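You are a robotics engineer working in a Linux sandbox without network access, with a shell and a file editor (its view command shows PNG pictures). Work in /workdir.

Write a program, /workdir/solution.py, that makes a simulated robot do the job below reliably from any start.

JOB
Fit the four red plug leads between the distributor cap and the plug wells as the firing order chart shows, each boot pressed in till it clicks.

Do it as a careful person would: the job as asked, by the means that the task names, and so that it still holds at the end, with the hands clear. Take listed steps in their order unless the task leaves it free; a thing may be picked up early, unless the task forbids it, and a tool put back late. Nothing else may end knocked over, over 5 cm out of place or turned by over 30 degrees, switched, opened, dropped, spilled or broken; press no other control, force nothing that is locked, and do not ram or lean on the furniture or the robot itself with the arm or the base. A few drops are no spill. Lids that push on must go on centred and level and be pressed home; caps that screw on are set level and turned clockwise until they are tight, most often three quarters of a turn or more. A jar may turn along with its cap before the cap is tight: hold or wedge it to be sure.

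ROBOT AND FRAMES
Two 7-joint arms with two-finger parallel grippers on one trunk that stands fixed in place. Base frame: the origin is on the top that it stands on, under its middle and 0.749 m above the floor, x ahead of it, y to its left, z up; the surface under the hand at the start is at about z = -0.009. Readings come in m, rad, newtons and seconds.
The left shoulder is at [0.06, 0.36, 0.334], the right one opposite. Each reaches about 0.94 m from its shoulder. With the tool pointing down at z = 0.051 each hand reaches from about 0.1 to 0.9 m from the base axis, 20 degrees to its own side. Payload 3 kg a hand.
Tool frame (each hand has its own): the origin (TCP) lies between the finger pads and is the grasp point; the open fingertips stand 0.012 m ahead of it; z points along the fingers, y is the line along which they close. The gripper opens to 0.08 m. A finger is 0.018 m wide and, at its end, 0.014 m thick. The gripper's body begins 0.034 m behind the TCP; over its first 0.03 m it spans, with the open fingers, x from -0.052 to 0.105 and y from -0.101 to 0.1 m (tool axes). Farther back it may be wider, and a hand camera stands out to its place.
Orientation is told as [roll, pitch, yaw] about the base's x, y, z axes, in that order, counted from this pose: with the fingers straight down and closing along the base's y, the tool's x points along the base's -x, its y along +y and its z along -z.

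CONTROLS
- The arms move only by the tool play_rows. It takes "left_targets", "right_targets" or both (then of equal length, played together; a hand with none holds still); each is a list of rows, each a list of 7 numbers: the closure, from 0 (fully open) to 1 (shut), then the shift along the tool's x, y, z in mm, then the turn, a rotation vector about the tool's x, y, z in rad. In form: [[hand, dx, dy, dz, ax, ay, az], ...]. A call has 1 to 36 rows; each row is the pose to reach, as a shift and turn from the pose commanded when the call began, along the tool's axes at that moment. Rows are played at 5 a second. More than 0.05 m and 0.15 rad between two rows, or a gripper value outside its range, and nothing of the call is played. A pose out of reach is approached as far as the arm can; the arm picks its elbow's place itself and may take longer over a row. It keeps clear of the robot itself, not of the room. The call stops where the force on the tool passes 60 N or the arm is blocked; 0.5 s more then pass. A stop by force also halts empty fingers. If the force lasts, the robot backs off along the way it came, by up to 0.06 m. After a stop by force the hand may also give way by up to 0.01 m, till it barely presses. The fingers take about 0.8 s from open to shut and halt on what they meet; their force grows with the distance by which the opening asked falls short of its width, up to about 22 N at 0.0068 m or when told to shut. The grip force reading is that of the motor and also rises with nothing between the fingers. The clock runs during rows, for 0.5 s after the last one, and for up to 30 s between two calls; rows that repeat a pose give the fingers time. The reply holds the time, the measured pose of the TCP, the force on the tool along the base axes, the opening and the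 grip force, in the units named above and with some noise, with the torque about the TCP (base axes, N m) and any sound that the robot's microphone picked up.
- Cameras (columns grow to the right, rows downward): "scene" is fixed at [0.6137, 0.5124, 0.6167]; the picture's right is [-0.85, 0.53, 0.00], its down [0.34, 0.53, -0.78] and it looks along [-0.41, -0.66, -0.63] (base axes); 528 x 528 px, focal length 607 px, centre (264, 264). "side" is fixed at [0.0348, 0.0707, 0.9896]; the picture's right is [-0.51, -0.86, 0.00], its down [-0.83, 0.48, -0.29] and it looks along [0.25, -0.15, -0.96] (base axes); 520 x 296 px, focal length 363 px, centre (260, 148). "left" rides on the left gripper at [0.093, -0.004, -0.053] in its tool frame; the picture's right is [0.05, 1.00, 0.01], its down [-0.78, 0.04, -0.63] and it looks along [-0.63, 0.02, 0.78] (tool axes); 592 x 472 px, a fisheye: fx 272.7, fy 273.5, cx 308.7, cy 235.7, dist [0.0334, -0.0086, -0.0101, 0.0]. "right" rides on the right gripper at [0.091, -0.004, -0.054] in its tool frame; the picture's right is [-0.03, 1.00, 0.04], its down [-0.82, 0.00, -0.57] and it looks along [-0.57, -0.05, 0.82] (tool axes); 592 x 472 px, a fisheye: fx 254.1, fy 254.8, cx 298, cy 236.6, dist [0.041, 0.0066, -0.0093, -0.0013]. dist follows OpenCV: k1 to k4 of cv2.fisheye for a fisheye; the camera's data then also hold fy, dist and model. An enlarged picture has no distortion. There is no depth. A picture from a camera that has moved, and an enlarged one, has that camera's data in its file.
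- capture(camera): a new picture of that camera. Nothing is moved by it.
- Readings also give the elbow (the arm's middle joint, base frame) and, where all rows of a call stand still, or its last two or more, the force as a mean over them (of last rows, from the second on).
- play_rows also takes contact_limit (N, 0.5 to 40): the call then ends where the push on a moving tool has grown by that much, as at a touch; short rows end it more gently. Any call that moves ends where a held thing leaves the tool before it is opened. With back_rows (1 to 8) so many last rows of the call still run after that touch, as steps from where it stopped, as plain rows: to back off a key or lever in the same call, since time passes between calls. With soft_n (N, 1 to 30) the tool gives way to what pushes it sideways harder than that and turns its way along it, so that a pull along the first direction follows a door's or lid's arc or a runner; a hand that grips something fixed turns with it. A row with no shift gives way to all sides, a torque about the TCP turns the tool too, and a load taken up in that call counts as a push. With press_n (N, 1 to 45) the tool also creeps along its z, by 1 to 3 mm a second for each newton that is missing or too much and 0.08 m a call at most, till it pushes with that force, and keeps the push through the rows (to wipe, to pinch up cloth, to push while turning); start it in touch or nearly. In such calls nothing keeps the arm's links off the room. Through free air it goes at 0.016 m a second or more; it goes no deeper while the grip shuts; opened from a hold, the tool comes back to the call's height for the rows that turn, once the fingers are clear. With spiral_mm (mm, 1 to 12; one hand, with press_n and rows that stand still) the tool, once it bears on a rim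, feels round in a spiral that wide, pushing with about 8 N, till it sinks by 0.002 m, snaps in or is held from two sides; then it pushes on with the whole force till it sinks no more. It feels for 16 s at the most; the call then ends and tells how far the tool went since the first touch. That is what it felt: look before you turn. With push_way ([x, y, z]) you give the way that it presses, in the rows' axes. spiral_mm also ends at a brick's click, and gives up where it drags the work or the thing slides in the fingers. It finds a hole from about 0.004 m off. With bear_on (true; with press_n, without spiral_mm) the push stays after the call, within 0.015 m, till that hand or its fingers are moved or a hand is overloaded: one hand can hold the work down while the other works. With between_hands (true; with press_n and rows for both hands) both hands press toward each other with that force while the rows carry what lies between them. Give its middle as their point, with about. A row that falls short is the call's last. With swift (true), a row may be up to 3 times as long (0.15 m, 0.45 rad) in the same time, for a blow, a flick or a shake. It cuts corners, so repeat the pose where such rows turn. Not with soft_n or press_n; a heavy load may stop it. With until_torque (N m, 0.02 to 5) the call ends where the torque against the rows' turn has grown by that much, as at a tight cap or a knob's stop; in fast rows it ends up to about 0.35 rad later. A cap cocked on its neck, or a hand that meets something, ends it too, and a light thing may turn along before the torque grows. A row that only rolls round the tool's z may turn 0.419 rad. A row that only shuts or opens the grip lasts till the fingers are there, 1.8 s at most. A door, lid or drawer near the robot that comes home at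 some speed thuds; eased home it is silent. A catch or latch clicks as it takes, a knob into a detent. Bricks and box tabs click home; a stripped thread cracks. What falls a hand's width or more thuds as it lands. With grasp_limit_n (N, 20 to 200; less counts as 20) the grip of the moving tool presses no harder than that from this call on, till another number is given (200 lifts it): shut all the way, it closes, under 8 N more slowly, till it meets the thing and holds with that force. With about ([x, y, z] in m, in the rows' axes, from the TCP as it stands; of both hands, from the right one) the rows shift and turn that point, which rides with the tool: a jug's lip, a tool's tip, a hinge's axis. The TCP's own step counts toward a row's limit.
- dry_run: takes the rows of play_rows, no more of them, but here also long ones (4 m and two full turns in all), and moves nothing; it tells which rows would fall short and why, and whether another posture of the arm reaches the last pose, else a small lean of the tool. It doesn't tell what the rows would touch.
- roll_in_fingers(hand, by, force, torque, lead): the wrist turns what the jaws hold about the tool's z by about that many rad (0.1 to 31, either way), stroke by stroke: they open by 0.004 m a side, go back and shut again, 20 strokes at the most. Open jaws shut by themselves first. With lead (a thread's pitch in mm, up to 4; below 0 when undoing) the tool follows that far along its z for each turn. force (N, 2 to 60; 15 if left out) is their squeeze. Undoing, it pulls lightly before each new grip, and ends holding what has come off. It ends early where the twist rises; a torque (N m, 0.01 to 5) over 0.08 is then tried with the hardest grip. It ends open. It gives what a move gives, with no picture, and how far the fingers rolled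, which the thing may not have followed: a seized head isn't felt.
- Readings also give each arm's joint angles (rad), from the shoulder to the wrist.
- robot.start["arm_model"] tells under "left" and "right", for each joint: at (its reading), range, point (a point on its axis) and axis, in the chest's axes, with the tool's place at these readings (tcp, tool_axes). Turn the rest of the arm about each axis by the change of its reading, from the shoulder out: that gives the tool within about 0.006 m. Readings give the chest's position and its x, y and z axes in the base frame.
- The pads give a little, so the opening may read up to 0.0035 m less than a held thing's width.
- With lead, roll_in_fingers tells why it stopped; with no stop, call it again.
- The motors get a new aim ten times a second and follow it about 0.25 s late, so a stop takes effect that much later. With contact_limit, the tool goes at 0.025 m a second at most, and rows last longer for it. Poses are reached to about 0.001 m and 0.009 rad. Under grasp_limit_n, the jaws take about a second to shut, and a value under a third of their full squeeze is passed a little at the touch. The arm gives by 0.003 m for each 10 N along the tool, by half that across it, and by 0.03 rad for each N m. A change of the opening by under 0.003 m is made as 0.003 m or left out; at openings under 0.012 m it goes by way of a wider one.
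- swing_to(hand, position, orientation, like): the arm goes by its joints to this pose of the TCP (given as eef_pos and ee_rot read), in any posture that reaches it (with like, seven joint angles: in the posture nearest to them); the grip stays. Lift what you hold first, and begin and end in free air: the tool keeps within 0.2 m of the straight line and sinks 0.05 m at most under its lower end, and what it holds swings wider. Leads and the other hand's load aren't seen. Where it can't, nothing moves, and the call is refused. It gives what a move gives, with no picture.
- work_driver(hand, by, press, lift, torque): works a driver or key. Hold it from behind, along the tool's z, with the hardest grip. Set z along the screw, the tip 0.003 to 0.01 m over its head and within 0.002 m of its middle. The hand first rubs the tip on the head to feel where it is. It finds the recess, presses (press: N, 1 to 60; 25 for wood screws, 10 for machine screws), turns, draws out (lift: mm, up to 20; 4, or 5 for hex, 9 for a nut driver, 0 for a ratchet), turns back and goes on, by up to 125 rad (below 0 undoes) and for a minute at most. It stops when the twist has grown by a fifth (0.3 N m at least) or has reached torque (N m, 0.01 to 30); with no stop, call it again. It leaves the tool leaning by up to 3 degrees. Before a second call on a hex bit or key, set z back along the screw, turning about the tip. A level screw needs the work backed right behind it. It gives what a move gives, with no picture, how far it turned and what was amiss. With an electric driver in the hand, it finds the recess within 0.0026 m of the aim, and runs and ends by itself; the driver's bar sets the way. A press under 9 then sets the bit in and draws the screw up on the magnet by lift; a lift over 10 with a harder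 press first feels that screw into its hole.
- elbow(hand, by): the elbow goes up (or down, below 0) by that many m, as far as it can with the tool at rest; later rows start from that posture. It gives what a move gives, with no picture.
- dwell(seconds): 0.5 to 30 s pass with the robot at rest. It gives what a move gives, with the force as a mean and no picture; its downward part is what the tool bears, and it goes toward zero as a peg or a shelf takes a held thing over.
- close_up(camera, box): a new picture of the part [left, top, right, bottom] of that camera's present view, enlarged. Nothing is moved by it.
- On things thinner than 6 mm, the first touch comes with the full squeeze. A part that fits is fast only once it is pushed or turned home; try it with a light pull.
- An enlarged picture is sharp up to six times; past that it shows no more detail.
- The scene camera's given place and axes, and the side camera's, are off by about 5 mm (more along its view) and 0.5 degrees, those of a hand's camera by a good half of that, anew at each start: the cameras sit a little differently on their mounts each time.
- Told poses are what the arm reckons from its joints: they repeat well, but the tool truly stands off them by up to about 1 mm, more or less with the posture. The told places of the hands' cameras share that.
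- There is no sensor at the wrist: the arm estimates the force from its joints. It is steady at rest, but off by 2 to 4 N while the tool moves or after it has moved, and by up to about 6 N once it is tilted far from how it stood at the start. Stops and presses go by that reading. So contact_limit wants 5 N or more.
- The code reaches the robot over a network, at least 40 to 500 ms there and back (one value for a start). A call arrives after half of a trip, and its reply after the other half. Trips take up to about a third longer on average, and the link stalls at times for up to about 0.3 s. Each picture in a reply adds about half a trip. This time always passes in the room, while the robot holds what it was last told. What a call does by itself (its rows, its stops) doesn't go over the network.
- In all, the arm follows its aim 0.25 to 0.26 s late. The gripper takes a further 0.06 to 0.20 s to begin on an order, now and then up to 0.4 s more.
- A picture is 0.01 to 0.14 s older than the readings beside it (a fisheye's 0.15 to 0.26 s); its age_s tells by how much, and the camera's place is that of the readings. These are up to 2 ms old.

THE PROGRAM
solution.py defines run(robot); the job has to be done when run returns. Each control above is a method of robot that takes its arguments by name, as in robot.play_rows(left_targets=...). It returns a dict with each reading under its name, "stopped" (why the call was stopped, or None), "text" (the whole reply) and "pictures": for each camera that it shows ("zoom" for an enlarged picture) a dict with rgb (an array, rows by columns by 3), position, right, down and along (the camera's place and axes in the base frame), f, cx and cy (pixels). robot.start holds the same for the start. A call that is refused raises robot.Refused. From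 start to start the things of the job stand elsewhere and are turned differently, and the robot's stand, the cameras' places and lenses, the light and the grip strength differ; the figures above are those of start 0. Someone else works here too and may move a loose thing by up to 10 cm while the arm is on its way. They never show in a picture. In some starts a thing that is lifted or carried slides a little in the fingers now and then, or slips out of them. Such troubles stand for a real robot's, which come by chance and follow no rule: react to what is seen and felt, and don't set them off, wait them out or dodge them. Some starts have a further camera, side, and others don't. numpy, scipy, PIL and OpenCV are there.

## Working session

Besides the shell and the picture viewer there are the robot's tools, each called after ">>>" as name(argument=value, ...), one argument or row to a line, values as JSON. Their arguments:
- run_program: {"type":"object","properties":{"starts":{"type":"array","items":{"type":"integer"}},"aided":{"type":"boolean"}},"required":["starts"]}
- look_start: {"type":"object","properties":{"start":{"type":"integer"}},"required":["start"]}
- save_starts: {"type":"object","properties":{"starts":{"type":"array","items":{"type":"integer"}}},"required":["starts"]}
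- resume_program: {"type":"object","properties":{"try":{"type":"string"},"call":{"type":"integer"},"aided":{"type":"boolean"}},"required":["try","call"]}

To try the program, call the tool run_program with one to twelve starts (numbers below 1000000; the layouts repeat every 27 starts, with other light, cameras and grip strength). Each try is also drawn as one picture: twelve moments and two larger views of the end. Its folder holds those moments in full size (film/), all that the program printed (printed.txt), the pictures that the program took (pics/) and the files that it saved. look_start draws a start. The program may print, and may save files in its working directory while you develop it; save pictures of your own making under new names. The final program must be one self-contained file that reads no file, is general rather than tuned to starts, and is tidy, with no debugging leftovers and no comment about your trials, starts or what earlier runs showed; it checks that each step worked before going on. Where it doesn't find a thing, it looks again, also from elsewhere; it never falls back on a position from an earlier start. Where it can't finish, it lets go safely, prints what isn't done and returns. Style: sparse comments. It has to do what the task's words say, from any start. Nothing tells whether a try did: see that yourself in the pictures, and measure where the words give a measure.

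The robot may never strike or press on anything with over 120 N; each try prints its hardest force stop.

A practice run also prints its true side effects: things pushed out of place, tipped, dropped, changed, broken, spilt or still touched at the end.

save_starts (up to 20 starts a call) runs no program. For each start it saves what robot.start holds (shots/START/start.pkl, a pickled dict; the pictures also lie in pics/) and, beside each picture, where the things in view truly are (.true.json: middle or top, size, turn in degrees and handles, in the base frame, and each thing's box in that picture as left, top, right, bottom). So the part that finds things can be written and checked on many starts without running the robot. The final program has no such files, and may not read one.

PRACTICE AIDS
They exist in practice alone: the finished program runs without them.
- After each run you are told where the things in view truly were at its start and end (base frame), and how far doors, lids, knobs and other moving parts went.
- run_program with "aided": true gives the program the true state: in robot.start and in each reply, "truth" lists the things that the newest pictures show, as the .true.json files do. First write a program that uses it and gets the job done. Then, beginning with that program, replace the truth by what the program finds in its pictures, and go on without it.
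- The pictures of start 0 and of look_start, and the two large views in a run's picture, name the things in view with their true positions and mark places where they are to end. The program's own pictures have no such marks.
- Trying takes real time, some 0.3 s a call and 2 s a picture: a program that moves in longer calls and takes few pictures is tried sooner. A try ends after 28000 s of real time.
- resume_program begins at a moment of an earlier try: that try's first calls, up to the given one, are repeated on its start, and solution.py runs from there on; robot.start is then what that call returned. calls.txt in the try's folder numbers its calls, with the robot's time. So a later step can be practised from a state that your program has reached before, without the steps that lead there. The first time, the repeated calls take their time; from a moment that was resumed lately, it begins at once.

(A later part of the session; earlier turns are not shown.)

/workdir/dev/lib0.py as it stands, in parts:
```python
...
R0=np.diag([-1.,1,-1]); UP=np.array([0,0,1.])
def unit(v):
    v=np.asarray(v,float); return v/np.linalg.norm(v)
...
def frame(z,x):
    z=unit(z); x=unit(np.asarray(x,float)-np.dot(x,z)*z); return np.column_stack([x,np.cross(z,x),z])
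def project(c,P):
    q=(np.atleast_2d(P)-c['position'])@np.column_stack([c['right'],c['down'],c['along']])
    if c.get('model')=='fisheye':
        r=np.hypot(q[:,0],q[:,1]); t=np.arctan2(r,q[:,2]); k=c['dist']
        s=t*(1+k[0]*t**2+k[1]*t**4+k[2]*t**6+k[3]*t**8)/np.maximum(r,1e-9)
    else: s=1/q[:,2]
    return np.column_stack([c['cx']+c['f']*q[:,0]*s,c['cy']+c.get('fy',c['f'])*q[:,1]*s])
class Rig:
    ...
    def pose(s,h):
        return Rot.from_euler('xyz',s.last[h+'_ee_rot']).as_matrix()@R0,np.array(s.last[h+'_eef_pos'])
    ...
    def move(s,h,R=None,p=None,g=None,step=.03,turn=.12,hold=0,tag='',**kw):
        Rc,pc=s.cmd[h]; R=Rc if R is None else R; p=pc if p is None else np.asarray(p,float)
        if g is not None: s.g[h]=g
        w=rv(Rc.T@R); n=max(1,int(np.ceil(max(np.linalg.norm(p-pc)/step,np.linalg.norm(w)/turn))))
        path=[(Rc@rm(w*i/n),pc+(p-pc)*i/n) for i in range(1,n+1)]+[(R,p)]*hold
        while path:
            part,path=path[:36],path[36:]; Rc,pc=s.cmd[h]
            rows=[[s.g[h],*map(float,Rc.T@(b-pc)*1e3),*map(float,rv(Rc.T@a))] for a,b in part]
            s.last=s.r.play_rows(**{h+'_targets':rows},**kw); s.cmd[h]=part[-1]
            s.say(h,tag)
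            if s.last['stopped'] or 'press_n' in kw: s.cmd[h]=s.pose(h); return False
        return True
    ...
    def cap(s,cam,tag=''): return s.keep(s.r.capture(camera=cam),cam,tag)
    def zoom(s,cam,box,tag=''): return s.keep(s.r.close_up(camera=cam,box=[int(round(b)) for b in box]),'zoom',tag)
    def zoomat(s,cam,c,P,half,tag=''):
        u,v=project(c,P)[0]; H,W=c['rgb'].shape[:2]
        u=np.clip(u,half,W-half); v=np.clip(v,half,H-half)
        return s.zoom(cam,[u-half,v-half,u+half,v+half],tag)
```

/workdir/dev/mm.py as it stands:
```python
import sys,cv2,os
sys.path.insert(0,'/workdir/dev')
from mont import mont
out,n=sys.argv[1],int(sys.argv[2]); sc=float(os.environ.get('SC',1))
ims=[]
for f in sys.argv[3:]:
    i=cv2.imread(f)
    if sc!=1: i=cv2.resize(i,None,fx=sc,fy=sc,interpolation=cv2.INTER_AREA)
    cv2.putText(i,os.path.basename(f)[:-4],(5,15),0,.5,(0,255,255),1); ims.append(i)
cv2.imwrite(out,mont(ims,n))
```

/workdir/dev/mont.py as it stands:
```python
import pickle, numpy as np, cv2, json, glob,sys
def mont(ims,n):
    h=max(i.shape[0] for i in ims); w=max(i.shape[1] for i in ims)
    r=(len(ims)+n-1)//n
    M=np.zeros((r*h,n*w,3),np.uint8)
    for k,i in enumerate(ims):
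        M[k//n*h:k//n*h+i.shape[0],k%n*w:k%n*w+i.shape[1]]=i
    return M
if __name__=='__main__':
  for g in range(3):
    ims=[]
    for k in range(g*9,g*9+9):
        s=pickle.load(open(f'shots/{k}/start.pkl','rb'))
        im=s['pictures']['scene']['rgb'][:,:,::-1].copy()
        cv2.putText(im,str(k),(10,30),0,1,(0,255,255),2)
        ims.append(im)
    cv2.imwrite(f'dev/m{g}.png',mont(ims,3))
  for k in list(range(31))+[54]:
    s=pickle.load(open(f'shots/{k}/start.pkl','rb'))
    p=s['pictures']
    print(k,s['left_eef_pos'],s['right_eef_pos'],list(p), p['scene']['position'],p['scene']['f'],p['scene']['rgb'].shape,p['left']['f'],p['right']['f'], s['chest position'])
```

View /workdir/dev/v.png

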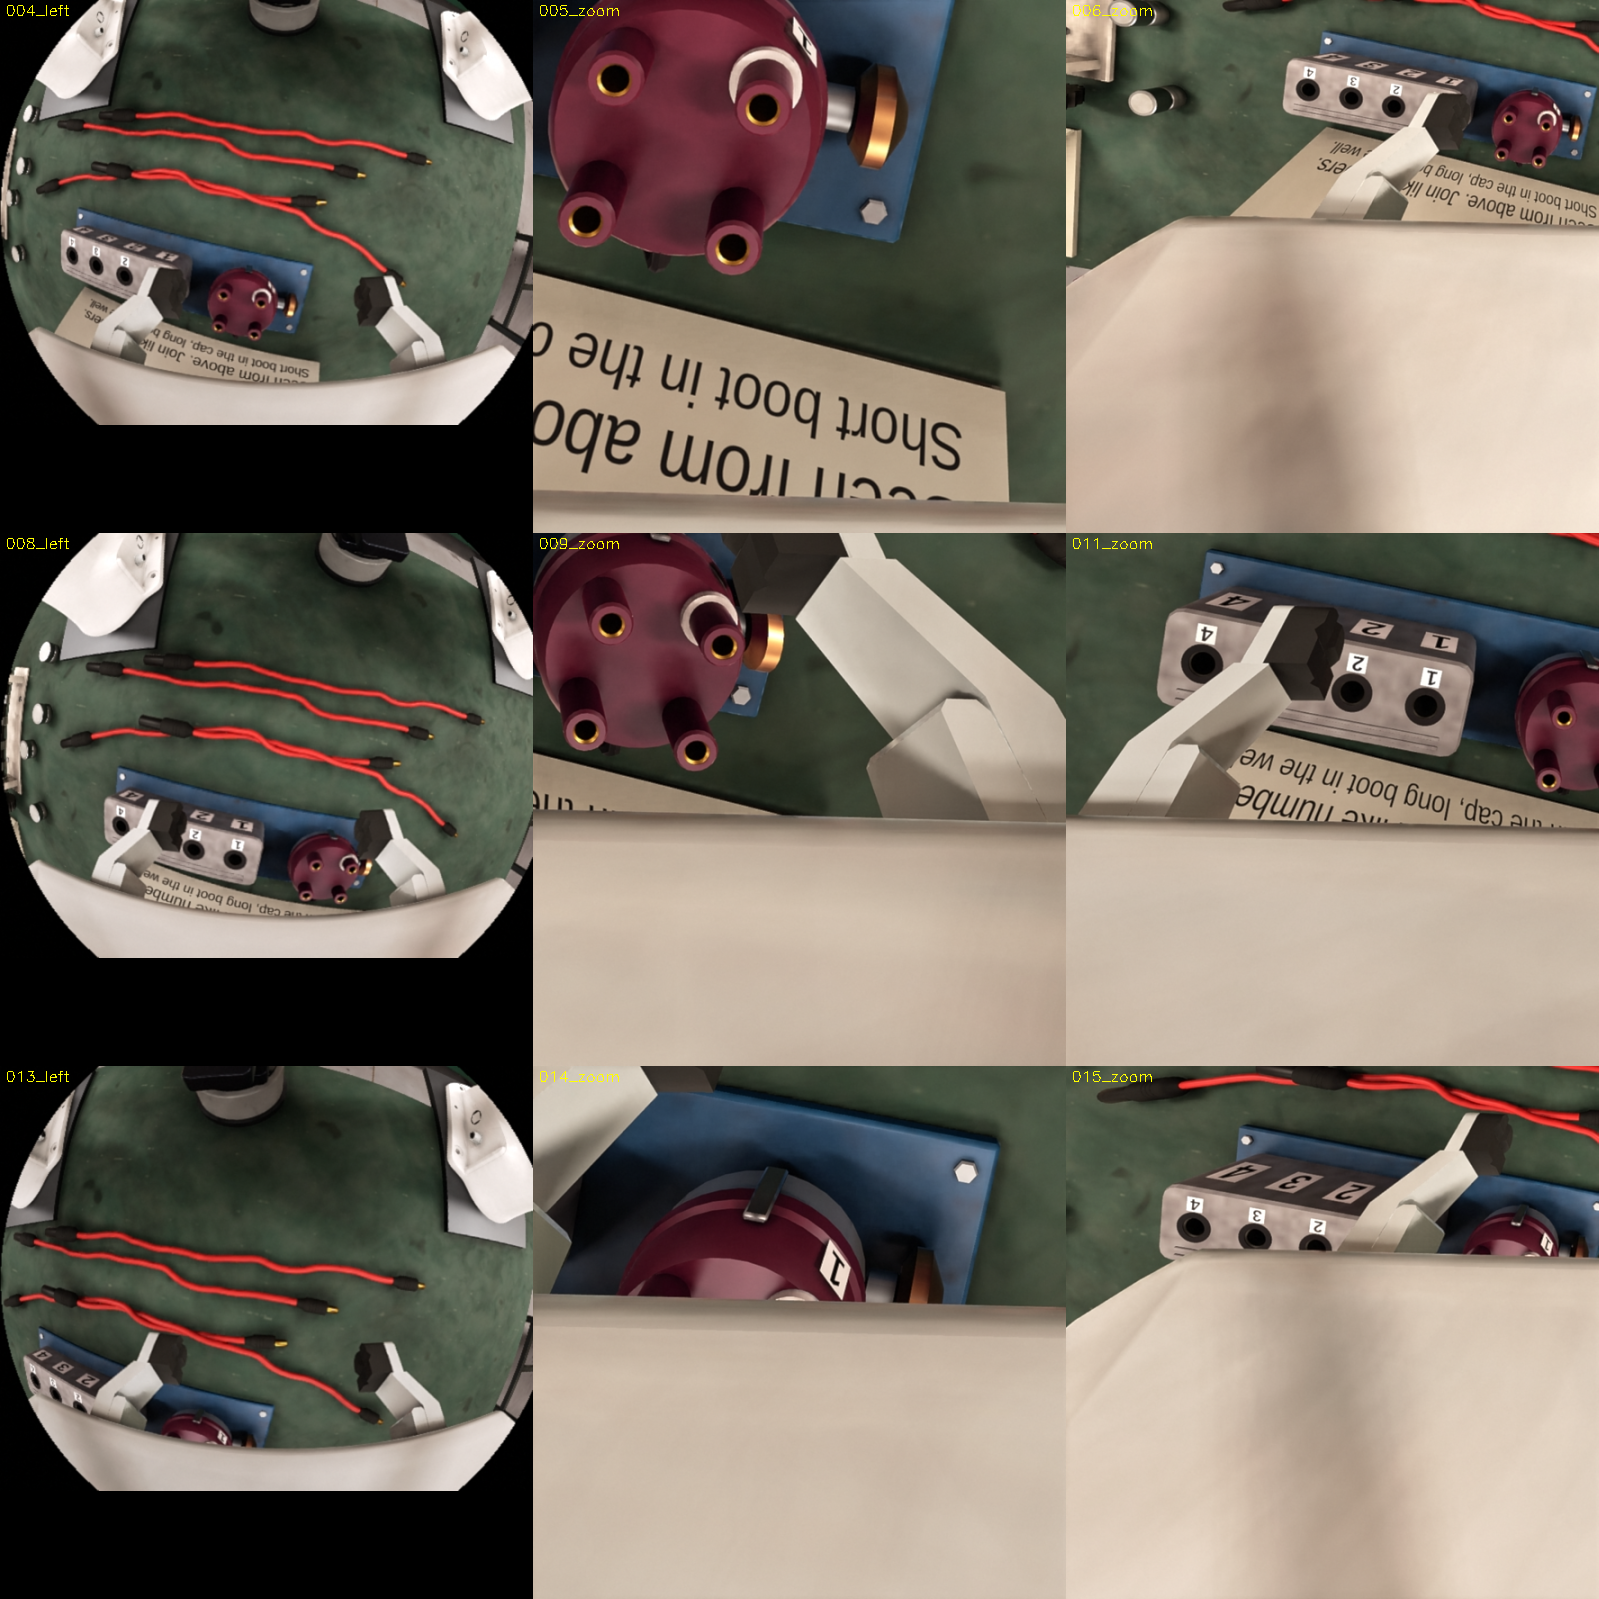

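View /workdir/dev/v2.png

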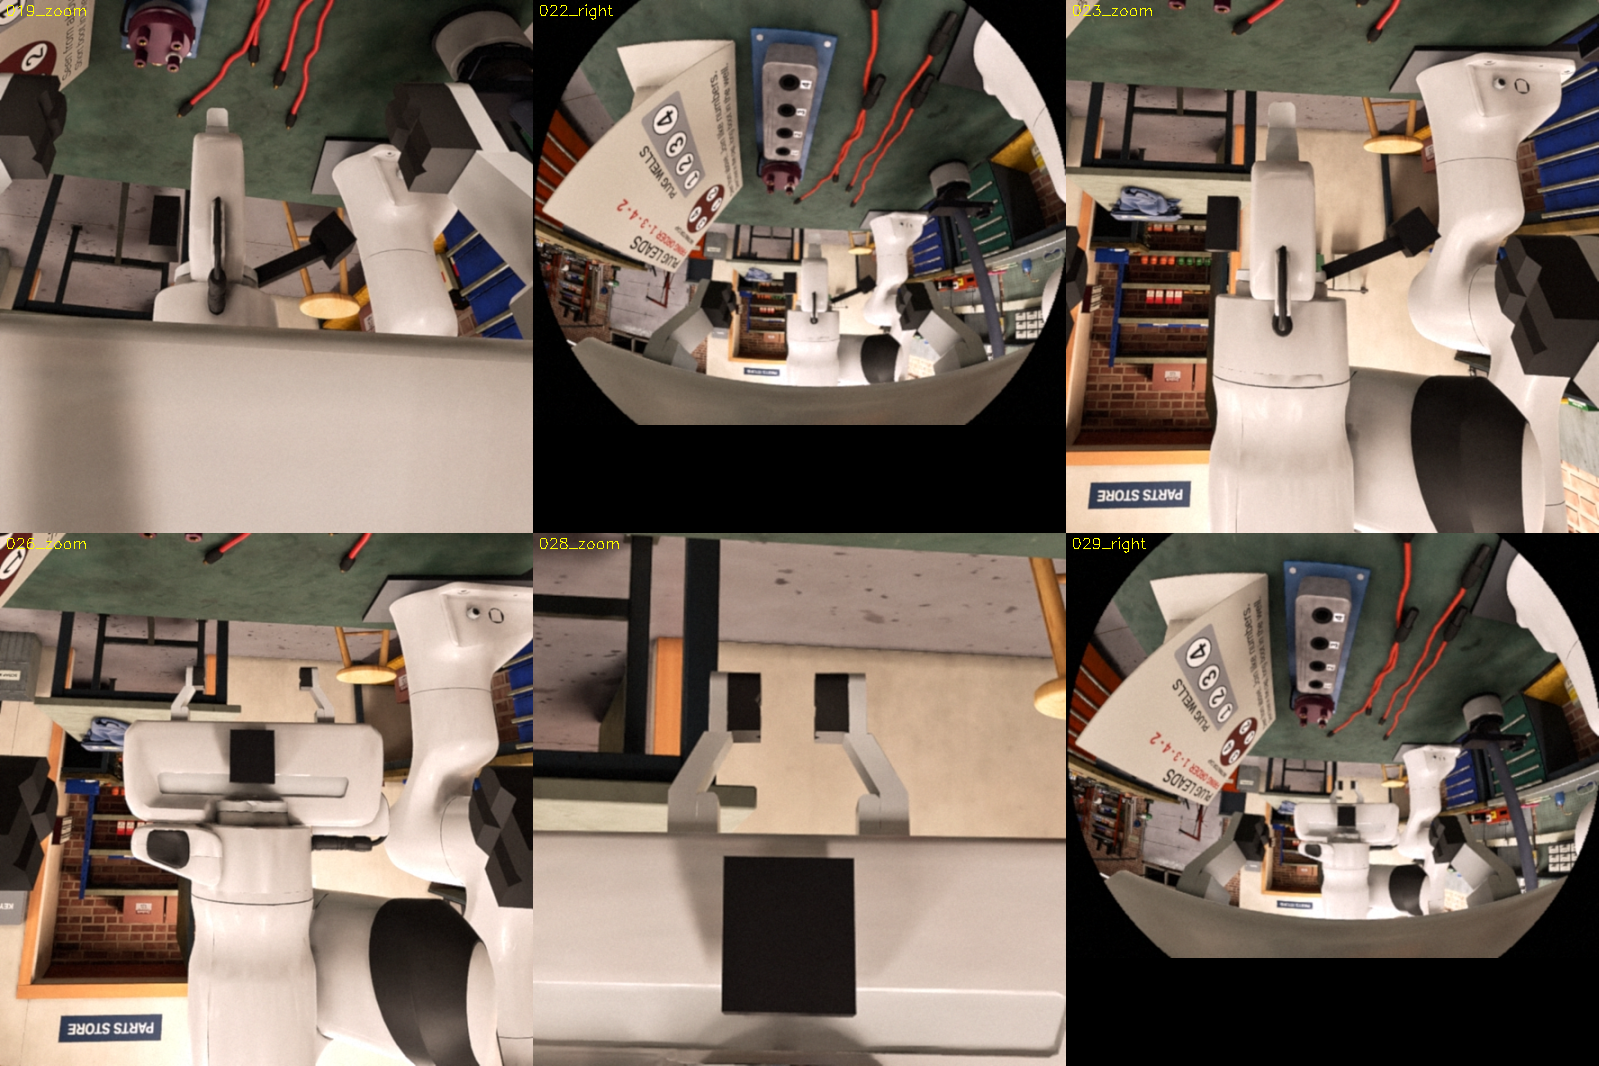

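```bash
cd /workdir && cat >> dev/lib0.py <<'E'
def rays(c,uv):
    uv=np.atleast_2d(uv).astype(float); x=(uv[:,0]-c['cx'])/c['f']; y=(uv[:,1]-c['cy'])/c.get('fy',c['f'])
    if c.get('model')=='fisheye':
        r=np.maximum(np.hypot(x,y),1e-9); t=r.copy(); k=c['dist']
        for _ in range(10): t=r/(1+k[0]*t**2+k[1]*t**4+k[2]*t**6+k[3]*t**8)
        d=np.column_stack([x/r*np.sin(t),y/r*np.sin(t),np.cos(t)])
    else:
        d=np.column_stack([x,y,np.ones_like(x)]); d/=np.linalg.norm(d,axis=1)[:,None]
    return d@np.array([c['right'],c['down'],c['along']])
def onplane(c,uv,p,n):
    d=rays(c,uv); return c['position']+d*(np.dot(np.asarray(p)-c['position'],n)/(d@n))[:,None]
def tri(obs):
    A=np.zeros((3,3));b=np.zeros(3)
    for c,uv in obs:
        d=rays(c,uv)[0]; M=np.eye(3)-np.outer(d,d); A+=M; b+=M@c['position']
    return np.linalg.solve(A,b)
E
cat > dev/a1.py <<'E'
exec(open('dev/lib0.py').read())
np.set_printoptions(precision=4,suppress=True)
L=pickle.load(open('runs/004_start0/log.pkl','rb'))
c=L[12]; R,p=c['pose']['left']
pts={'tipL':(1270,103),'tipR':(1293,103),'palmL':(1252,165),'palmR':(1313,165),'box':(1210,197),'box2':(1206,248),'box3':(1240,197),'cam1':(1416,208),'cam2':(1441,234),'cam3':(1412,264),'cam4':(1389,230),'stalk':(1325,270),'l7':(1213,300),'l7b':(1348,300)}
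for k,(u,v) in pts.items():
    y={'tip':-.054,'pal':-.09,'box':-.015,'cam':-.015}.get(k[:3],0)
    P=onplane(c,[(u-1066)/.9,v/.9],p+R[:,1]*y,R[:,1])[0]; print(k,R.T@(P-p))
c=L[14]; R,p=c['pose']['left']
for k,(u,v,x) in {'b1':(724,856,-.052),'b2':(854,858,-.052),'b3':(856,1014,-.052),'tip':(712,672,-.009),'tip2':(760,673,-.009),'pad':(760,735,-.009),'pad2':(815,674,-.009),'f':(866,674,-.009),'f2':(700,735,-.009),'f3':(670,790,-.01),'palm':(600,835,-.015)}.items():
    P=onplane(c,[(u-533)/.9,(v-533)/.9],p+R[:,0]*x,R[:,0])[0]; print(k,R.T@(P-p))
def px(u,v,i,j): return [(u-533*i)/.9,(v-533*j)/.9]
T=[tri([(L[1],px(*a,1,0)),(L[4],px(*b,1,1))]) for a,b in [((763,108),(722,645)),((612,78),(610,623)),((732,248),(695,751)),((585,220),(585,730))]]
print(np.array(T)); print([np.linalg.norm(T[i]-T[j]) for i,j in((0,1),(0,2),(2,3),(1,3))])
W=[tri([(L[2],px(*a,2,0)),(L[5],px(*b,2,1)),(L[11],px(*d,1,0))]) for a,b,d in [((1307,90),(1202,662),(790,82)),((1393,107),(1352,692),(785,133))]]
print(np.array(W)); print(onplane(L[5],px(1425,706,2,1),W[0],UP),onplane(L[2],px(1351,98,2,0),W[0],UP))
print('block',onplane(L[5],[px(1165,612,2,1),px(1157,700,2,1),px(1477,662,2,1),px(1465,757,2,1)],W[0],UP))
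print('plate',onplane(L[0],[px(79,209,0,0),px(312,263,0,0),px(297,337,0,0)],[0,0,-.003],UP))
print('bases',onplane(L[0],[px(111,107,0,0),px(40,118,0,0),px(433,114,0,0),px(513,142,0,0),px(280,35,0,0)],[0,0,-.00],UP))
print('chart',onplane(L[0],[px(85,293,0,0),px(319,362,0,0)],[0,0,-.009],UP))
E
python3 dev/a1.py
```

```text
tipL [-0.0103 -0.054   0.0116]
tipR [ 0.0053 -0.054   0.0117]
palmL [-0.02   -0.09   -0.0369]
palmR [ 0.0155 -0.09   -0.0364]
box [-0.0527 -0.015  -0.0465]
box2 [-0.0537 -0.015  -0.0807]
box3 [-0.0314 -0.015  -0.0462]
cam1 [ 0.0911 -0.015  -0.0515]
cam2 [ 0.1063 -0.015  -0.0683]
cam3 [ 0.0852 -0.015  -0.0878]
cam4 [ 0.0715 -0.015  -0.0664]
stalk [ 0.0284 -0.     -0.0928]
l7 [-0.0489 -0.     -0.1138]
l7b [ 0.0435 -0.     -0.1115]
b1 [-0.052   0.0181 -0.0453]
b2 [-0.052  -0.014  -0.0453]
b3 [-0.052  -0.0139 -0.0815]
tip [-0.009   0.0239  0.0111]
tip2 [-0.009   0.0102  0.011 ]
pad [-0.009   0.0101 -0.0068]
pad2 [-0.009  -0.0055  0.0108]
f [-0.009  -0.02    0.0109]
f2 [-0.009  0.027 -0.007]
f3 [-0.01    0.035  -0.0226]
palm [-0.015   0.0534 -0.0358]
[[ 0.4039 -0.0133  0.0724]
 [ 0.396  -0.0549  0.0741]
 [ 0.445  -0.0203  0.073 ]
 [ 0.4376 -0.0615  0.0737]]
[np.float64(0.04245554558120881), np.float64(0.04168326933278047), np.float64(0.041829010069781195), np.float64(0.042081561489421736)]
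[[ 0.3797 -0.2856  0.056 ]
 [ 0.3962 -0.1902  0.0554]]
[[ 0.4032 -0.1421  0.056 ]] [[ 0.387  -0.2374  0.056 ]]
block [[ 0.3465 -0.3075  0.056 ]
 [ 0.4052 -0.3143  0.056 ]
 [ 0.372  -0.1093  0.056 ]
 [ 0.4378 -0.1146  0.056 ]]
plate [[ 0.3199 -0.3214 -0.003 ]
 [ 0.3779  0.0517 -0.003 ]
 [ 0.4969  0.0393 -0.003 ]]
bases [[ 0.1602 -0.2618  0.    ]
 [ 0.1512 -0.4593  0.    ]
 [ 0.1494  0.2322  0.    ]
 [ 0.1545  0.4495  0.    ]
 [ 0.0552 -0.007   0.    ]]
chart [[ 0.4703 -0.3341 -0.009 ]
 [ 0.5527  0.0805 -0.009 ]]
```

```bash
cd /workdir && cat > dev/e2.py <<'E'
def tilted(d,side,phi):
    # d: boot axis (to tip), side: unit vector across it along which the hand approaches
    return frame(np.cos(phi)*d+np.sin(phi)*side,np.sin(phi)*d-np.cos(phi)*side)
def run(robot):
    g=Rig(robot)
    sc=robot.start['pictures']['scene']; zt=-.009
    phi=np.radians(55)
    a=np.radians(-6); d=np.array([-np.sin(a),np.cos(a),0]); c=np.array([.225,.207,-.001])
    R=tilted(d,-UP,phi)
    p=c-.006*d; p[2]=zt+.016
    g.move('right',None,[.35,-.45,.3])
    g.move('left',R0,[.33,.15,.3])
    g.move('left',R,p+.06*UP,g=.5,hold=2)
    cam=g.cap('left'); g.zoomat('left',cam,c,60)
    g.move('left',R,p,step=.01,hold=2,contact_limit=8)
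    g.move('left',g=1,hold=5)
    cam=g.cap('left'); g.zoomat('left',cam,c,70); box=project(cam,c)[0]
    Rg,pg=g.pose('left'); tip=Rg.T@(c+.022*d-pg); print('tip',tip)
    g.zoomat('scene',sc,c,60)
    g.move('left',R,p+.15*UP)
    g.cap('scene')
    w=unit([1,-.17,0]); Ri=tilted(-UP,w,phi)
    g.move('left',Ri,[.3,.1,.2])
    g.cap('scene')
    T=np.array([.4376,-.0615,.0733])
    g.move('left',Ri,T+.05*UP-Ri@tip)
    g.move('left',Ri,T+.004*UP-Ri@tip,step=.01,hold=3)
    g.cap('scene'); g.zoomat('scene',sc,T,44)
    g.zoom('left',[box[0]-70,box[1]-70,box[0]+70,box[1]+70])
    g.cap('left')
    g.move('left',hold=10,press_n=25,spiral_mm=5,push_way=list(map(float,Ri.T@-UP)))
    print(g.last['text'])
    g.zoomat('scene',sc,T,44)
    g.zoom('left',[box[0]-70,box[1]-70,box[0]+70,box[1]+70])
    g.move('left',g=.68,hold=3)
    g.move('left',None,g.cmd['left'][1]-.06*Ri[:,2],step=.01)
    g.move('left',None,[.3,.2,.25])
    g.cap('scene');g.cap('side')
E
cat dev/lib0.py dev/e2.py > solution.py
```

```text
(no output)
```

>>> run_program(
  starts=[0],
  aided=true,
)

```text
start 0: the program ran to its end; ended at 53 s after 28 calls; force stops 0; side effects: none; picture: runs/005_start0/film.png
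truly, at the start (base frame, m): plug lead middle [0.203, -0.009, -0.004]; short lead boot middle [0.225, 0.207, -0.001], turned -6.0 degrees; long lead boot middle [0.178, -0.238, 0.001], turned -6.0 degrees; plug lead middle [0.219, -0.115, -0.004]; short lead boot middle [0.254, 0.1, -0.001], turned -9.0 degrees; long lead boot middle [0.182, -0.342, 0.001], turned -9.0 degrees; plug lead middle [0.276, -0.168, -0.002]; short lead boot middle [0.295, 0.047, -0.001], turned 5.0 degrees; long lead boot middle [0.285, -0.395, 0.001], turned 11.0 degrees; plug lead middle [0.309, -0.009, -0.001]; short lead boot middle [0.4, 0.185, -0.001], turned -33.0 degrees; long lead boot middle [0.26, -0.232, 0.01], turned 0.0 degrees; firing order chart middle [0.591, -0.137, 0.121], turned -103.0 degrees; shimmed tappet middle [0.42, -0.525, 0.004], turned -53.0 degrees; shimmed tappet middle [0.306, -0.536, 0.004], turned -110.0 degrees; shimmed tappet middle [0.244, -0.484, 0.004], turned -127.0 degrees
truly, at the end (base frame, m): plug lead middle [0.307, -0.008, 0.003]; short lead boot middle [0.363, 0.201, -0.001], turned 171.0 degrees; long lead boot middle [0.232, -0.224, 0.001], turned -30.0 degrees; plug lead middle [0.219, -0.115, -0.004]; short lead boot middle [0.254, 0.1, -0.001], turned -9.0 degrees; long lead boot middle [0.182, -0.342, 0.001], turned -9.0 degrees; plug lead middle [0.276, -0.168, -0.002]; short lead boot middle [0.295, 0.047, -0.001], turned 6.0 degrees; long lead boot middle [0.285, -0.395, 0.001], turned 11.0 degrees; plug lead middle [0.309, -0.009, -0.001]; short lead boot middle [0.399, 0.186, -0.001], turned -33.0 degrees; long lead boot middle [0.259, -0.232, 0.01], turned 2.0 degrees; shimmed tappet middle [0.306, -0.536, 0.004],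 turned -110.0 degrees; shimmed tappet middle [0.42, -0.525, 0.004], turned -53.0 degrees; shimmed tappet middle [0.244, -0.484, 0.004], turned -127.0 degrees; camshaft middle [0.295, -0.616, 0.034], turned 171.0 degrees
  0.0817 0.0742] err [-176.6  142.1  -76.8] [ 0.666  0.507 -0.57 ] F [-0.8, 1.6, 0.1] w 0.0139 22.1 q [-0.047, -1.613, 1.925, 2.822, 1.772, 1.159, -0.649] ["left hand out of reach, approached as far as the arm can: row 5 (row 5: the arm would meet the robot's body; short by 0.008 m and 0.0 rad)"]
 29.8 None p [0.2409 0.1135 0.0431] err [-188.7  173.9  -61.9] [ 0.666  0.507 -0.57 ] F [0.0, 1.1, 1.3] w 0.0139 22.1 q [-0.063, -1.417, 2.058, 2.868, 1.862, 0.944, -0.688] []
 42.1 stopped in row 11 (left hand): it sank and bears again, or is held from two sides; the commanded pose is now the measured one p [0.2258 0.1529 0.0169] err [-203.8  213.3  -88.1] [ 0.655  0.475 -0.578] F [0.1, 1.2, 1.8] w 0.0139 21.8 q [0.003, -1.353, 2.246, 2.93, 2.077, 0.845, -0.703] ['the left tool went since the first touch: [-0.005, 0.0114, 0.0003]', 'stopped in row 11 (left hand): it sank and bears again, or is held from two sides; the commanded pose is now the measured one']
time_s: 42.1
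left_eef_pos: [0.2258, 0.1529, 0.0169]
left_ee_rot: [0.337, -0.208, -0.981]
left_ft_force: [0.1, 1.2, 1.8]
left_mean force: [2.4, -3.86, 7.46]
left_torque: [-0.02, 0.24, -0.04]
left_width: 0.0139
left_gripper_force: 21.8
left_joint angles: [0.003, -1.353, 2.246, 2.93, 2.077, 0.845, -0.703]
left_elbow: [-0.2599, 0.2971, 0.352]
right_eef_pos: [0.3499, -0.4496, 0.2998]
right_ee_rot: [0.0, 0.0, 0.0]
right_ft_force: [0.0, -1.6, 0.5]
right_mean force: [0.12, -1.58, 0.6]
right_torque: [0.21, -0.09, 0.15]
right_width: 0.0799
right_gripper_force: 0.0
right_joint angles: [-0.234, -0.773, -0.065, 2.841, -0.052, 1.073, -0.257]
right_elbow: [-0.099, -0.3281, 0.618]
left joints allow a turn about the tool's z of: [3.142, -3.142]
the left tool went since the first touch: [-0.005, 0.0114, 0.0003]
chest position: [-0.0, 0.0, 0.3338]
chest axes: [[1.0, 0.0, 0.0], [0.0, 1.0, 0.0], [0.0, 0.0, 1.0]]
stopped in row 11 (left hand): it sank and bears again, or is held from two sides; the commanded pose is now the measured one
 45.4 None p [0.2261 0.1529 0.0169] err [0.3 0.  0. ] [-0.002 -0.001 -0.   ] F [0.7, 1.3, 0.9] w 0.0259 0.1 q [0.002, -1.354, 2.246, 2.93, 2.079, 0.845, -0.705] []
 47.5 None p [0.1772 0.1614 0.0512] err [-0.1  0.3 -0.1] [-0.001  0.002 -0.   ] F [1.1, 0.2, -0.2] w 0.0259 0.1 q [0.065, -0.885, 2.142, 3.032, 1.847, 0.456, -0.581] []
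 52.0 None p [0.3008 0.2008 0.2475] err [ 0.8  0.8 -2.5] [-0.006 -0.007 -0.003] F [-1.4, 0.4, 2.2] w 0.0259 0.0 q [0.394, -0.361, 0.443, 2.658, 2.861, -0.569, -3.039] []
```

```bash
cd /workdir; head -12 runs/005_start0/printed.txt | cut -c1-420; F=$(ls runs/005_start0/pics/*.png | grep -v 000_); SC=0.8 python3 dev/mm.py dev/v.png 3 $(echo $F | cut -d' ' -f1-6)
```

```text
 1.5 None p [ 0.3493 -0.45    0.2997] err [-0.7  0.  -0.3] [ 0.002 -0.002  0.   ] F [0.7, -1.0, 1.4] w 0.0799 0.0 q [-0.236, -0.777, -0.068, 2.843, -0.051, 1.073, -0.26] []
 4.2 None p [0.3292 0.1502 0.2995] err [-0.8  0.2 -0.5] [-0.002 -0.002 -0.   ] F [0.6, 0.9, 0.7] w 0.0799 0.1 q [0.548, -0.623, 0.113, 2.747, 0.079, 1.014, 0.599] []
 8.6 None p [0.2239 0.2014 0.0668] err [-0.5  0.4 -0.2] [ 0.004 -0.     0.004] F [0.4, 1.0, -0.1] w 0.0401 0.1 q [0.728, 0.04, 0.23, 2.906, -0.581, 0.777, -0.173] []
 13.6 None p [0.2242 0.2013 0.0069] err [-0.2  0.3 -0.1] [ 0.004 -0.     0.004] F [-0.4, 1.1, 2.6] w 0.0401 0.1 q [0.737, 0.314, 0.154, 2.817, -0.822, 0.656, 0.04] []
 16.1 None p [0.2242 0.2013 0.0069] err [-0.2  0.3 -0.1] [ 0.004 -0.     0.004] F [-0.6, 1.1, 2.4] w 0.0139 22.1 q [0.737, 0.314, 0.154, 2.819, -0.822, 0.656, 0.04] []
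tip [0.01810874 0.00029738 0.02246399]
 20.0 None p [0.2232 0.2012 0.1572] err [-1.2  0.2  0.2] [0.004 0.001 0.005] F [-1.4, 1.0, -0.9] w 0.0139 22.1 q [0.822, -0.346, 0.22, 2.939, -0.33, 1.066, -0.424] []
 24.7 None p [0.2638 0.1477 0.1794] err [-36.2  47.7 -20.6] [ 0.667  0.507 -0.572] F [-1.1, 2.0, -0.9] w 0.0139 22.1 q [0.04, -1.724, 1.576, 3.033, 1.491, 1.367, -0.785] ['left hand out of reach, approached as far as the arm can: row 10 (row 10: joint 2, 4 at its end (1 is at the shoulder); short by 0.004 m and 0.105 rad)']
 27.2 None p [0.253  0.0817 0.0742] err [-176.6  142.1  -76.8] [ 0.666  0.507 -0.57 ] F [-0.8, 1.6, 0.1] w 0.0139 22.1 q [-0.047, -1.613, 1.925, 2.822, 1.772, 1.159, -0.649] ["left hand out of reach, approached as far as the arm can: row 5 (row 5: the arm would meet the robot's body; short by 0.008 m and 0.0 rad)"]
 29.8 None p [0.2409 0.1135 0.0431] err [-188.7  173.9  -61.9] [ 0.666  0.507 -0.57 ] F [0.0, 1.1, 1.3] w 0.0139 22.1 q [-0.063, -1.417, 2.058, 2.868, 1.862, 0.944, -0.688] []
 42.1 stopped in row 11 (left hand): it sank and bears again, or is held from two sides; the commanded pose is now the measured one p [0.2258 0.1529 0.0169] err [-203.8  213.3  -88.1] [ 0.655  0.475 -0.578] F [0.1, 1.2, 1.8] w 0.0139 21.8 q [0.003, -1.353, 2.246, 2.93, 2.077, 0.845, -0.703] ['the left tool went since the first touch: [-0.005, 0.0114, 0.0003]', 'stopped in row 11 (left hand): it sank and bears again, 
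time_s: 42.1
```

View /workdir/dev/v.png

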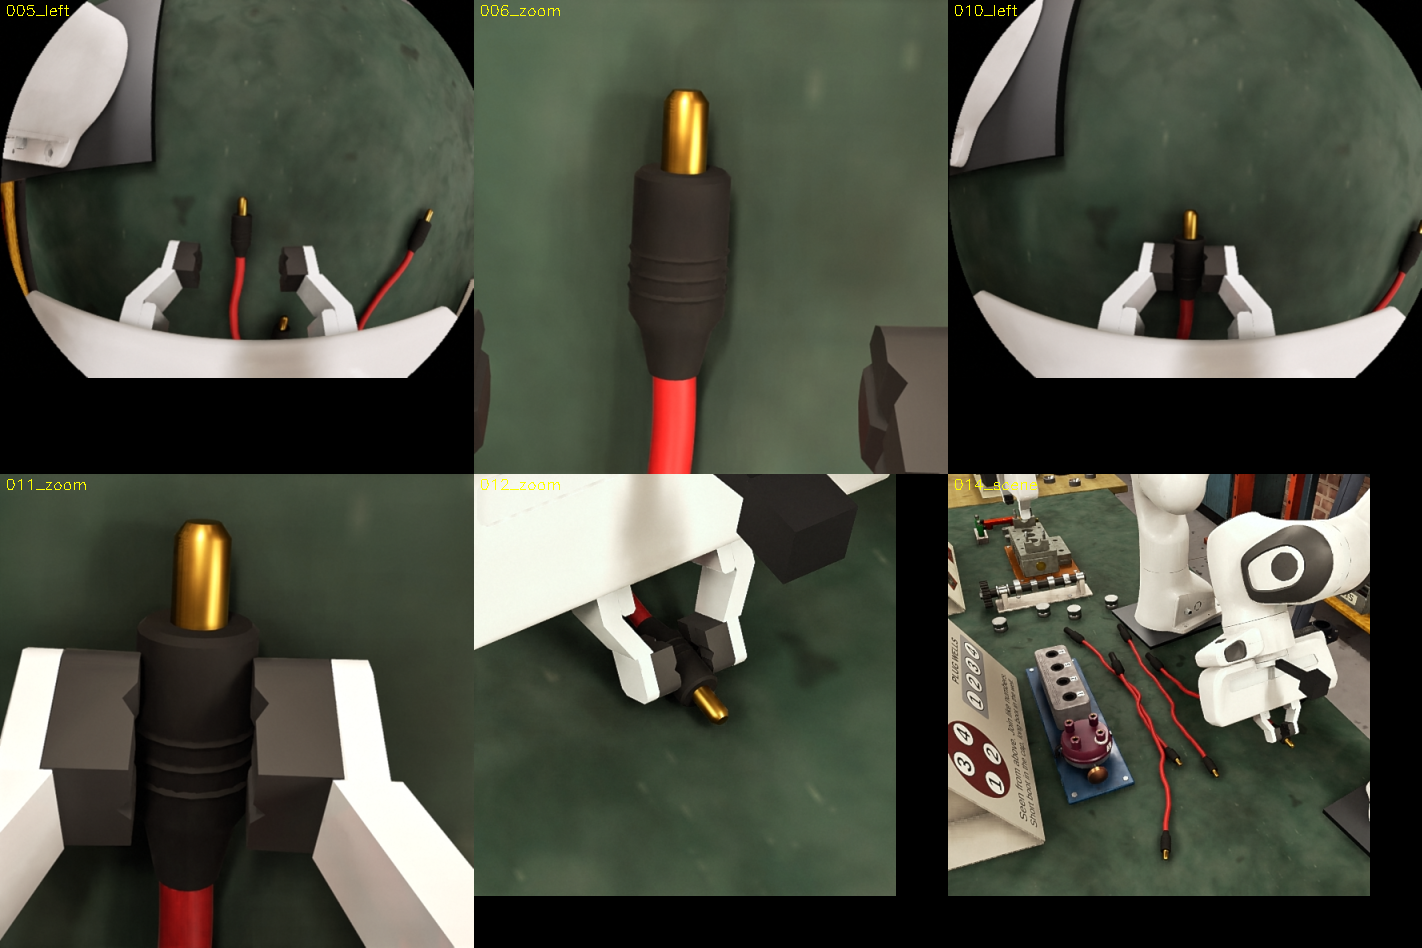

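```bash
cd /workdir && sed -i "s/            if s.last\['stopped'\] or 'press_n' in kw/            if 'out of reach' in s.last['text']: raise RuntimeError('short')\n&/" dev/lib0.py && cat > dev/e2.py <<'E'
def tilted(d,side,phi):
    return frame(np.cos(phi)*d+np.sin(phi)*side,np.sin(phi)*d-np.cos(phi)*side)
def az(a): return np.array([np.cos(np.radians(a)),np.sin(np.radians(a)),0])
def fit(g,h,c,d,half,back,T,a,sc,mid):
    zt=-.009; phi=np.radians(55)
    R=tilted(d,-UP,phi)
    p=c-back*d; p[2]=zt+.016
    g.move(h,R,p+.2*UP,g=.5)
    g.move(h,R,p+.03*UP,g=.5,hold=2)
    g.move(h,R,p,step=.01,hold=2,contact_limit=8)
    g.move(h,g=1,hold=5)
    cam=g.cap(h); box=project(cam,c+.01*d)[0]; box=[box[0]-80,box[1]-80,box[0]+80,box[1]+80]; g.zoom(h,box)
    Rg,pg=g.pose(h); tip=Rg.T@(c+half*d-pg); tip[1]=0; print('tip',tip)
    g.move(h,R,p+.15*UP)
    Ri=tilted(-UP,az(a),phi)
    g.move(h,Ri,T+.07*UP-Ri@tip)
    g.move(h,Ri,T+.004*UP-Ri@tip,step=.01,hold=3)
    g.cap('scene'); g.zoomat('scene',sc,T,44)
    g.zoom(h,box)
    g.move(h,hold=10,press_n=25,spiral_mm=5,push_way=list(map(float,Ri.T@-UP)))
    g.zoomat('scene',sc,T,44)
    g.zoom(h,box)
    g.move(h,g=.62,hold=3)
    g.move(h,None,g.cmd[h][1]-.05*Ri[:,2],step=.01)
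    g.move(h,R0,mid)
    g.cap('side');return g.cap('scene')
def run(robot):
    g=Rig(robot)
    sc=robot.start['pictures']['scene']
    g.move('right',None,[.35,-.45,.3])
    g.move('left',R0,[.33,.15,.3])
    fit(g,'left',np.array([.225,.207,-.001]),az(84),.022,.008,np.array([.445,-.0203,.0733]),-50,sc,[.35,.35,.3])
E
cat dev/lib0.py dev/e2.py > solution.py
```

```text
(no output)
```

>>> run_program(
  starts=[0],
  aided=true,
)

```text
start 0: the program ran to its end; ended at 50 s after 22 calls; force stops 0; side effects: none; picture: runs/006_start0/film.png
truly, at the start (base frame, m): plug lead middle [0.203, -0.009, -0.004]; short lead boot middle [0.225, 0.207, -0.001], turned -6.0 degrees; long lead boot middle [0.178, -0.238, 0.001], turned -6.0 degrees; plug lead middle [0.219, -0.115, -0.004]; short lead boot middle [0.254, 0.1, -0.001], turned -9.0 degrees; long lead boot middle [0.182, -0.342, 0.001], turned -9.0 degrees; plug lead middle [0.276, -0.168, -0.002]; short lead boot middle [0.295, 0.047, -0.001], turned 5.0 degrees; long lead boot middle [0.285, -0.395, 0.001], turned 11.0 degrees; plug lead middle [0.309, -0.009, -0.001]; short lead boot middle [0.4, 0.185, -0.001], turned -33.0 degrees; long lead boot middle [0.26, -0.232, 0.01], turned 0.0 degrees; firing order chart middle [0.591, -0.137, 0.121], turned -103.0 degrees; shimmed tappet middle [0.42, -0.525, 0.004], turned -53.0 degrees; shimmed tappet middle [0.306, -0.536, 0.004], turned -110.0 degrees; shimmed tappet middle [0.244, -0.484, 0.004], turned -127.0 degrees
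truly, at the end (base frame, m): plug lead middle [0.347, -0.107, 0.139]; short lead boot middle [0.445, -0.015, 0.08], turned -28.0 degrees; long lead boot middle [0.211, -0.213, 0.02], turned 147.0 degrees; plug lead middle [0.219, -0.115, -0.004]; short lead boot middle [0.254, 0.1, -0.001], turned -9.0 degrees; long lead boot middle [0.182, -0.342, 0.001], turned -9.0 degrees; plug lead middle [0.276, -0.168, -0.002]; short lead boot middle [0.295, 0.047, -0.001], turned 5.0 degrees; long lead boot middle [0.285, -0.395, 0.001], turned 11.0 degrees; plug lead middle [0.309, -0.009, -0.001]; short lead boot middle [0.4, 0.185, -0.001], turned -33.0 degrees; long lead boot middle [0.26, -0.232, 0.01], turned 0.0 degrees; shimmed tappet middle [0.306, -0.536, 0.004], turned -110.0 degrees; shimmed tappet middle [0.42, -0.525, 0.004], turned -53.0 degrees; shimmed tappet middle [0.244, -0.484, 0.004], turned -127.0 degrees; camshaft middle [0.295, -0.616, 0.034], turned 171.0 degrees
 -0.2] [ 0.002 -0.002  0.   ] F [1.1, -1.0, 0.9] w 0.0799 0.0 q [-0.236, -0.775, -0.068, 2.841, -0.051, 1.072, -0.26] []
 4.3 None p [0.3292 0.1501 0.3001] err [-0.8  0.1  0.1] [-0.002 -0.002 -0.   ] F [0.7, 0.9, 0.6] w 0.0799 0.1 q [0.548, -0.625, 0.113, 2.745, 0.079, 1.016, 0.599] []
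 8.3 None p [0.2241 0.1988 0.2072] err [-0.1 -0.2  0.2] [ 0.002  0.001 -0.005] F [0.4, 0.7, -0.4] w 0.0401 0.1 q [0.904, -0.496, 0.152, 2.899, -0.302, 1.25, -0.487] []
 10.8 None p [0.2239 0.1995 0.037 ] err [-0.3  0.5  0. ] [ 0.002  0.001 -0.   ] F [-0.7, 0.8, 0.4] w 0.0401 0.2 q [0.784, 0.178, 0.147, 2.866, -0.686, 0.705, -0.079] []
 13.4 None p [0.2235 0.1997 0.0071] err [-0.7  0.7  0.1] [ 0.002  0.001 -0.   ] F [-0.3, 0.0, 2.4] w 0.0401 0.0 q [0.796, 0.311, 0.106, 2.819, -0.794, 0.644, 0.019] []
 15.8 None p [0.2235 0.1997 0.0071] err [-0.7  0.7  0.1] [ 0.002  0.001 -0.   ] F [-0.5, 0.2, 2.6] w 0.0139 21.7 q [0.796, 0.311, 0.106, 2.819, -0.794, 0.644, 0.019] []
tip [0.01940149 0.         0.02354857]
 19.2 None p [0.2233 0.1995 0.1575] err [-0.9  0.5  0.5] [0.002 0.003 0.001] F [0.7, -0.1, -2.5] w 0.0139 22.3 q [0.867, -0.339, 0.171, 2.934, -0.346, 1.072, -0.412] []
 25.2 None p [ 0.4399 -0.0133  0.1728] err [0.1 0.7 0.1] [ 0.001 -0.002 -0.004] F [-0.1, 0.5, -0.2] w 0.0139 21.7 q [-0.846, -0.857, 1.761, 2.513, 2.578, 0.717, -1.918] []
 28.2 None p [ 0.4401 -0.0139  0.1058] err [ 0.3  0.1 -0.9] [ 0.001 -0.001 -0.004] F [0.0, 1.1, 0.8] w 0.0139 22.1 q [-1.011, -0.915, 1.965, 2.47, 2.759, 0.78, -2.04] []
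 39.0 stopped in row 11 (left hand): it sank and bears again, or is held from two sides; the commanded pose is now the measured one p [ 0.4394 -0.0081  0.0867] err [ -0.4   5.9 -20. ] [-0.022 -0.004 -0.008] F [1.0, 0.6, 1.9] w 0.0139 22.1 q [-1.068, -0.915, 2.025, 2.475, 2.824, 0.834, -2.105] ['the left tool went since the first touch: [-0.0005, 0.0059, -0.0132]', 'heard: snap', 'stopped in row 11 (left hand): it sank and bears again, or is held from two sides; the commanded pose is now the measured one']
 42.3 None p [ 0.4394 -0.0081  0.0867] err [0. 0. 0.] [0. 0. 0.] F [1.1, 1.5, 2.0] w 0.0307 0.0 q [-1.068, -0.915, 2.025, 2.475, 2.824, 0.834, -2.105] []
 44.2 None p [0.413  0.0237 0.1155] err [-0.1  0.4  0.1] [0. 0. 0.] F [0.9, -1.4, 2.1] w 0.0307 0.1 q [-0.922, -0.81, 1.892, 2.625, 2.787, 0.833, -2.14] []
 48.4 None p [0.3505 0.3495 0.3002] err [ 0.5 -0.5  0.2] [-0.004  0.004 -0.002] F [0.4, -0.1, -0.8] w 0.0307 0.0 q [-0.585, -0.97, 0.592, 2.841, 0.511, 1.23, -0.41] []
```

```bash
cd /workdir; F=$(ls runs/006_start0/pics/*.png | grep -v 000_); SC=0.9 python3 dev/mm.py dev/v.png 3 $F
```

```text
(no output)
```

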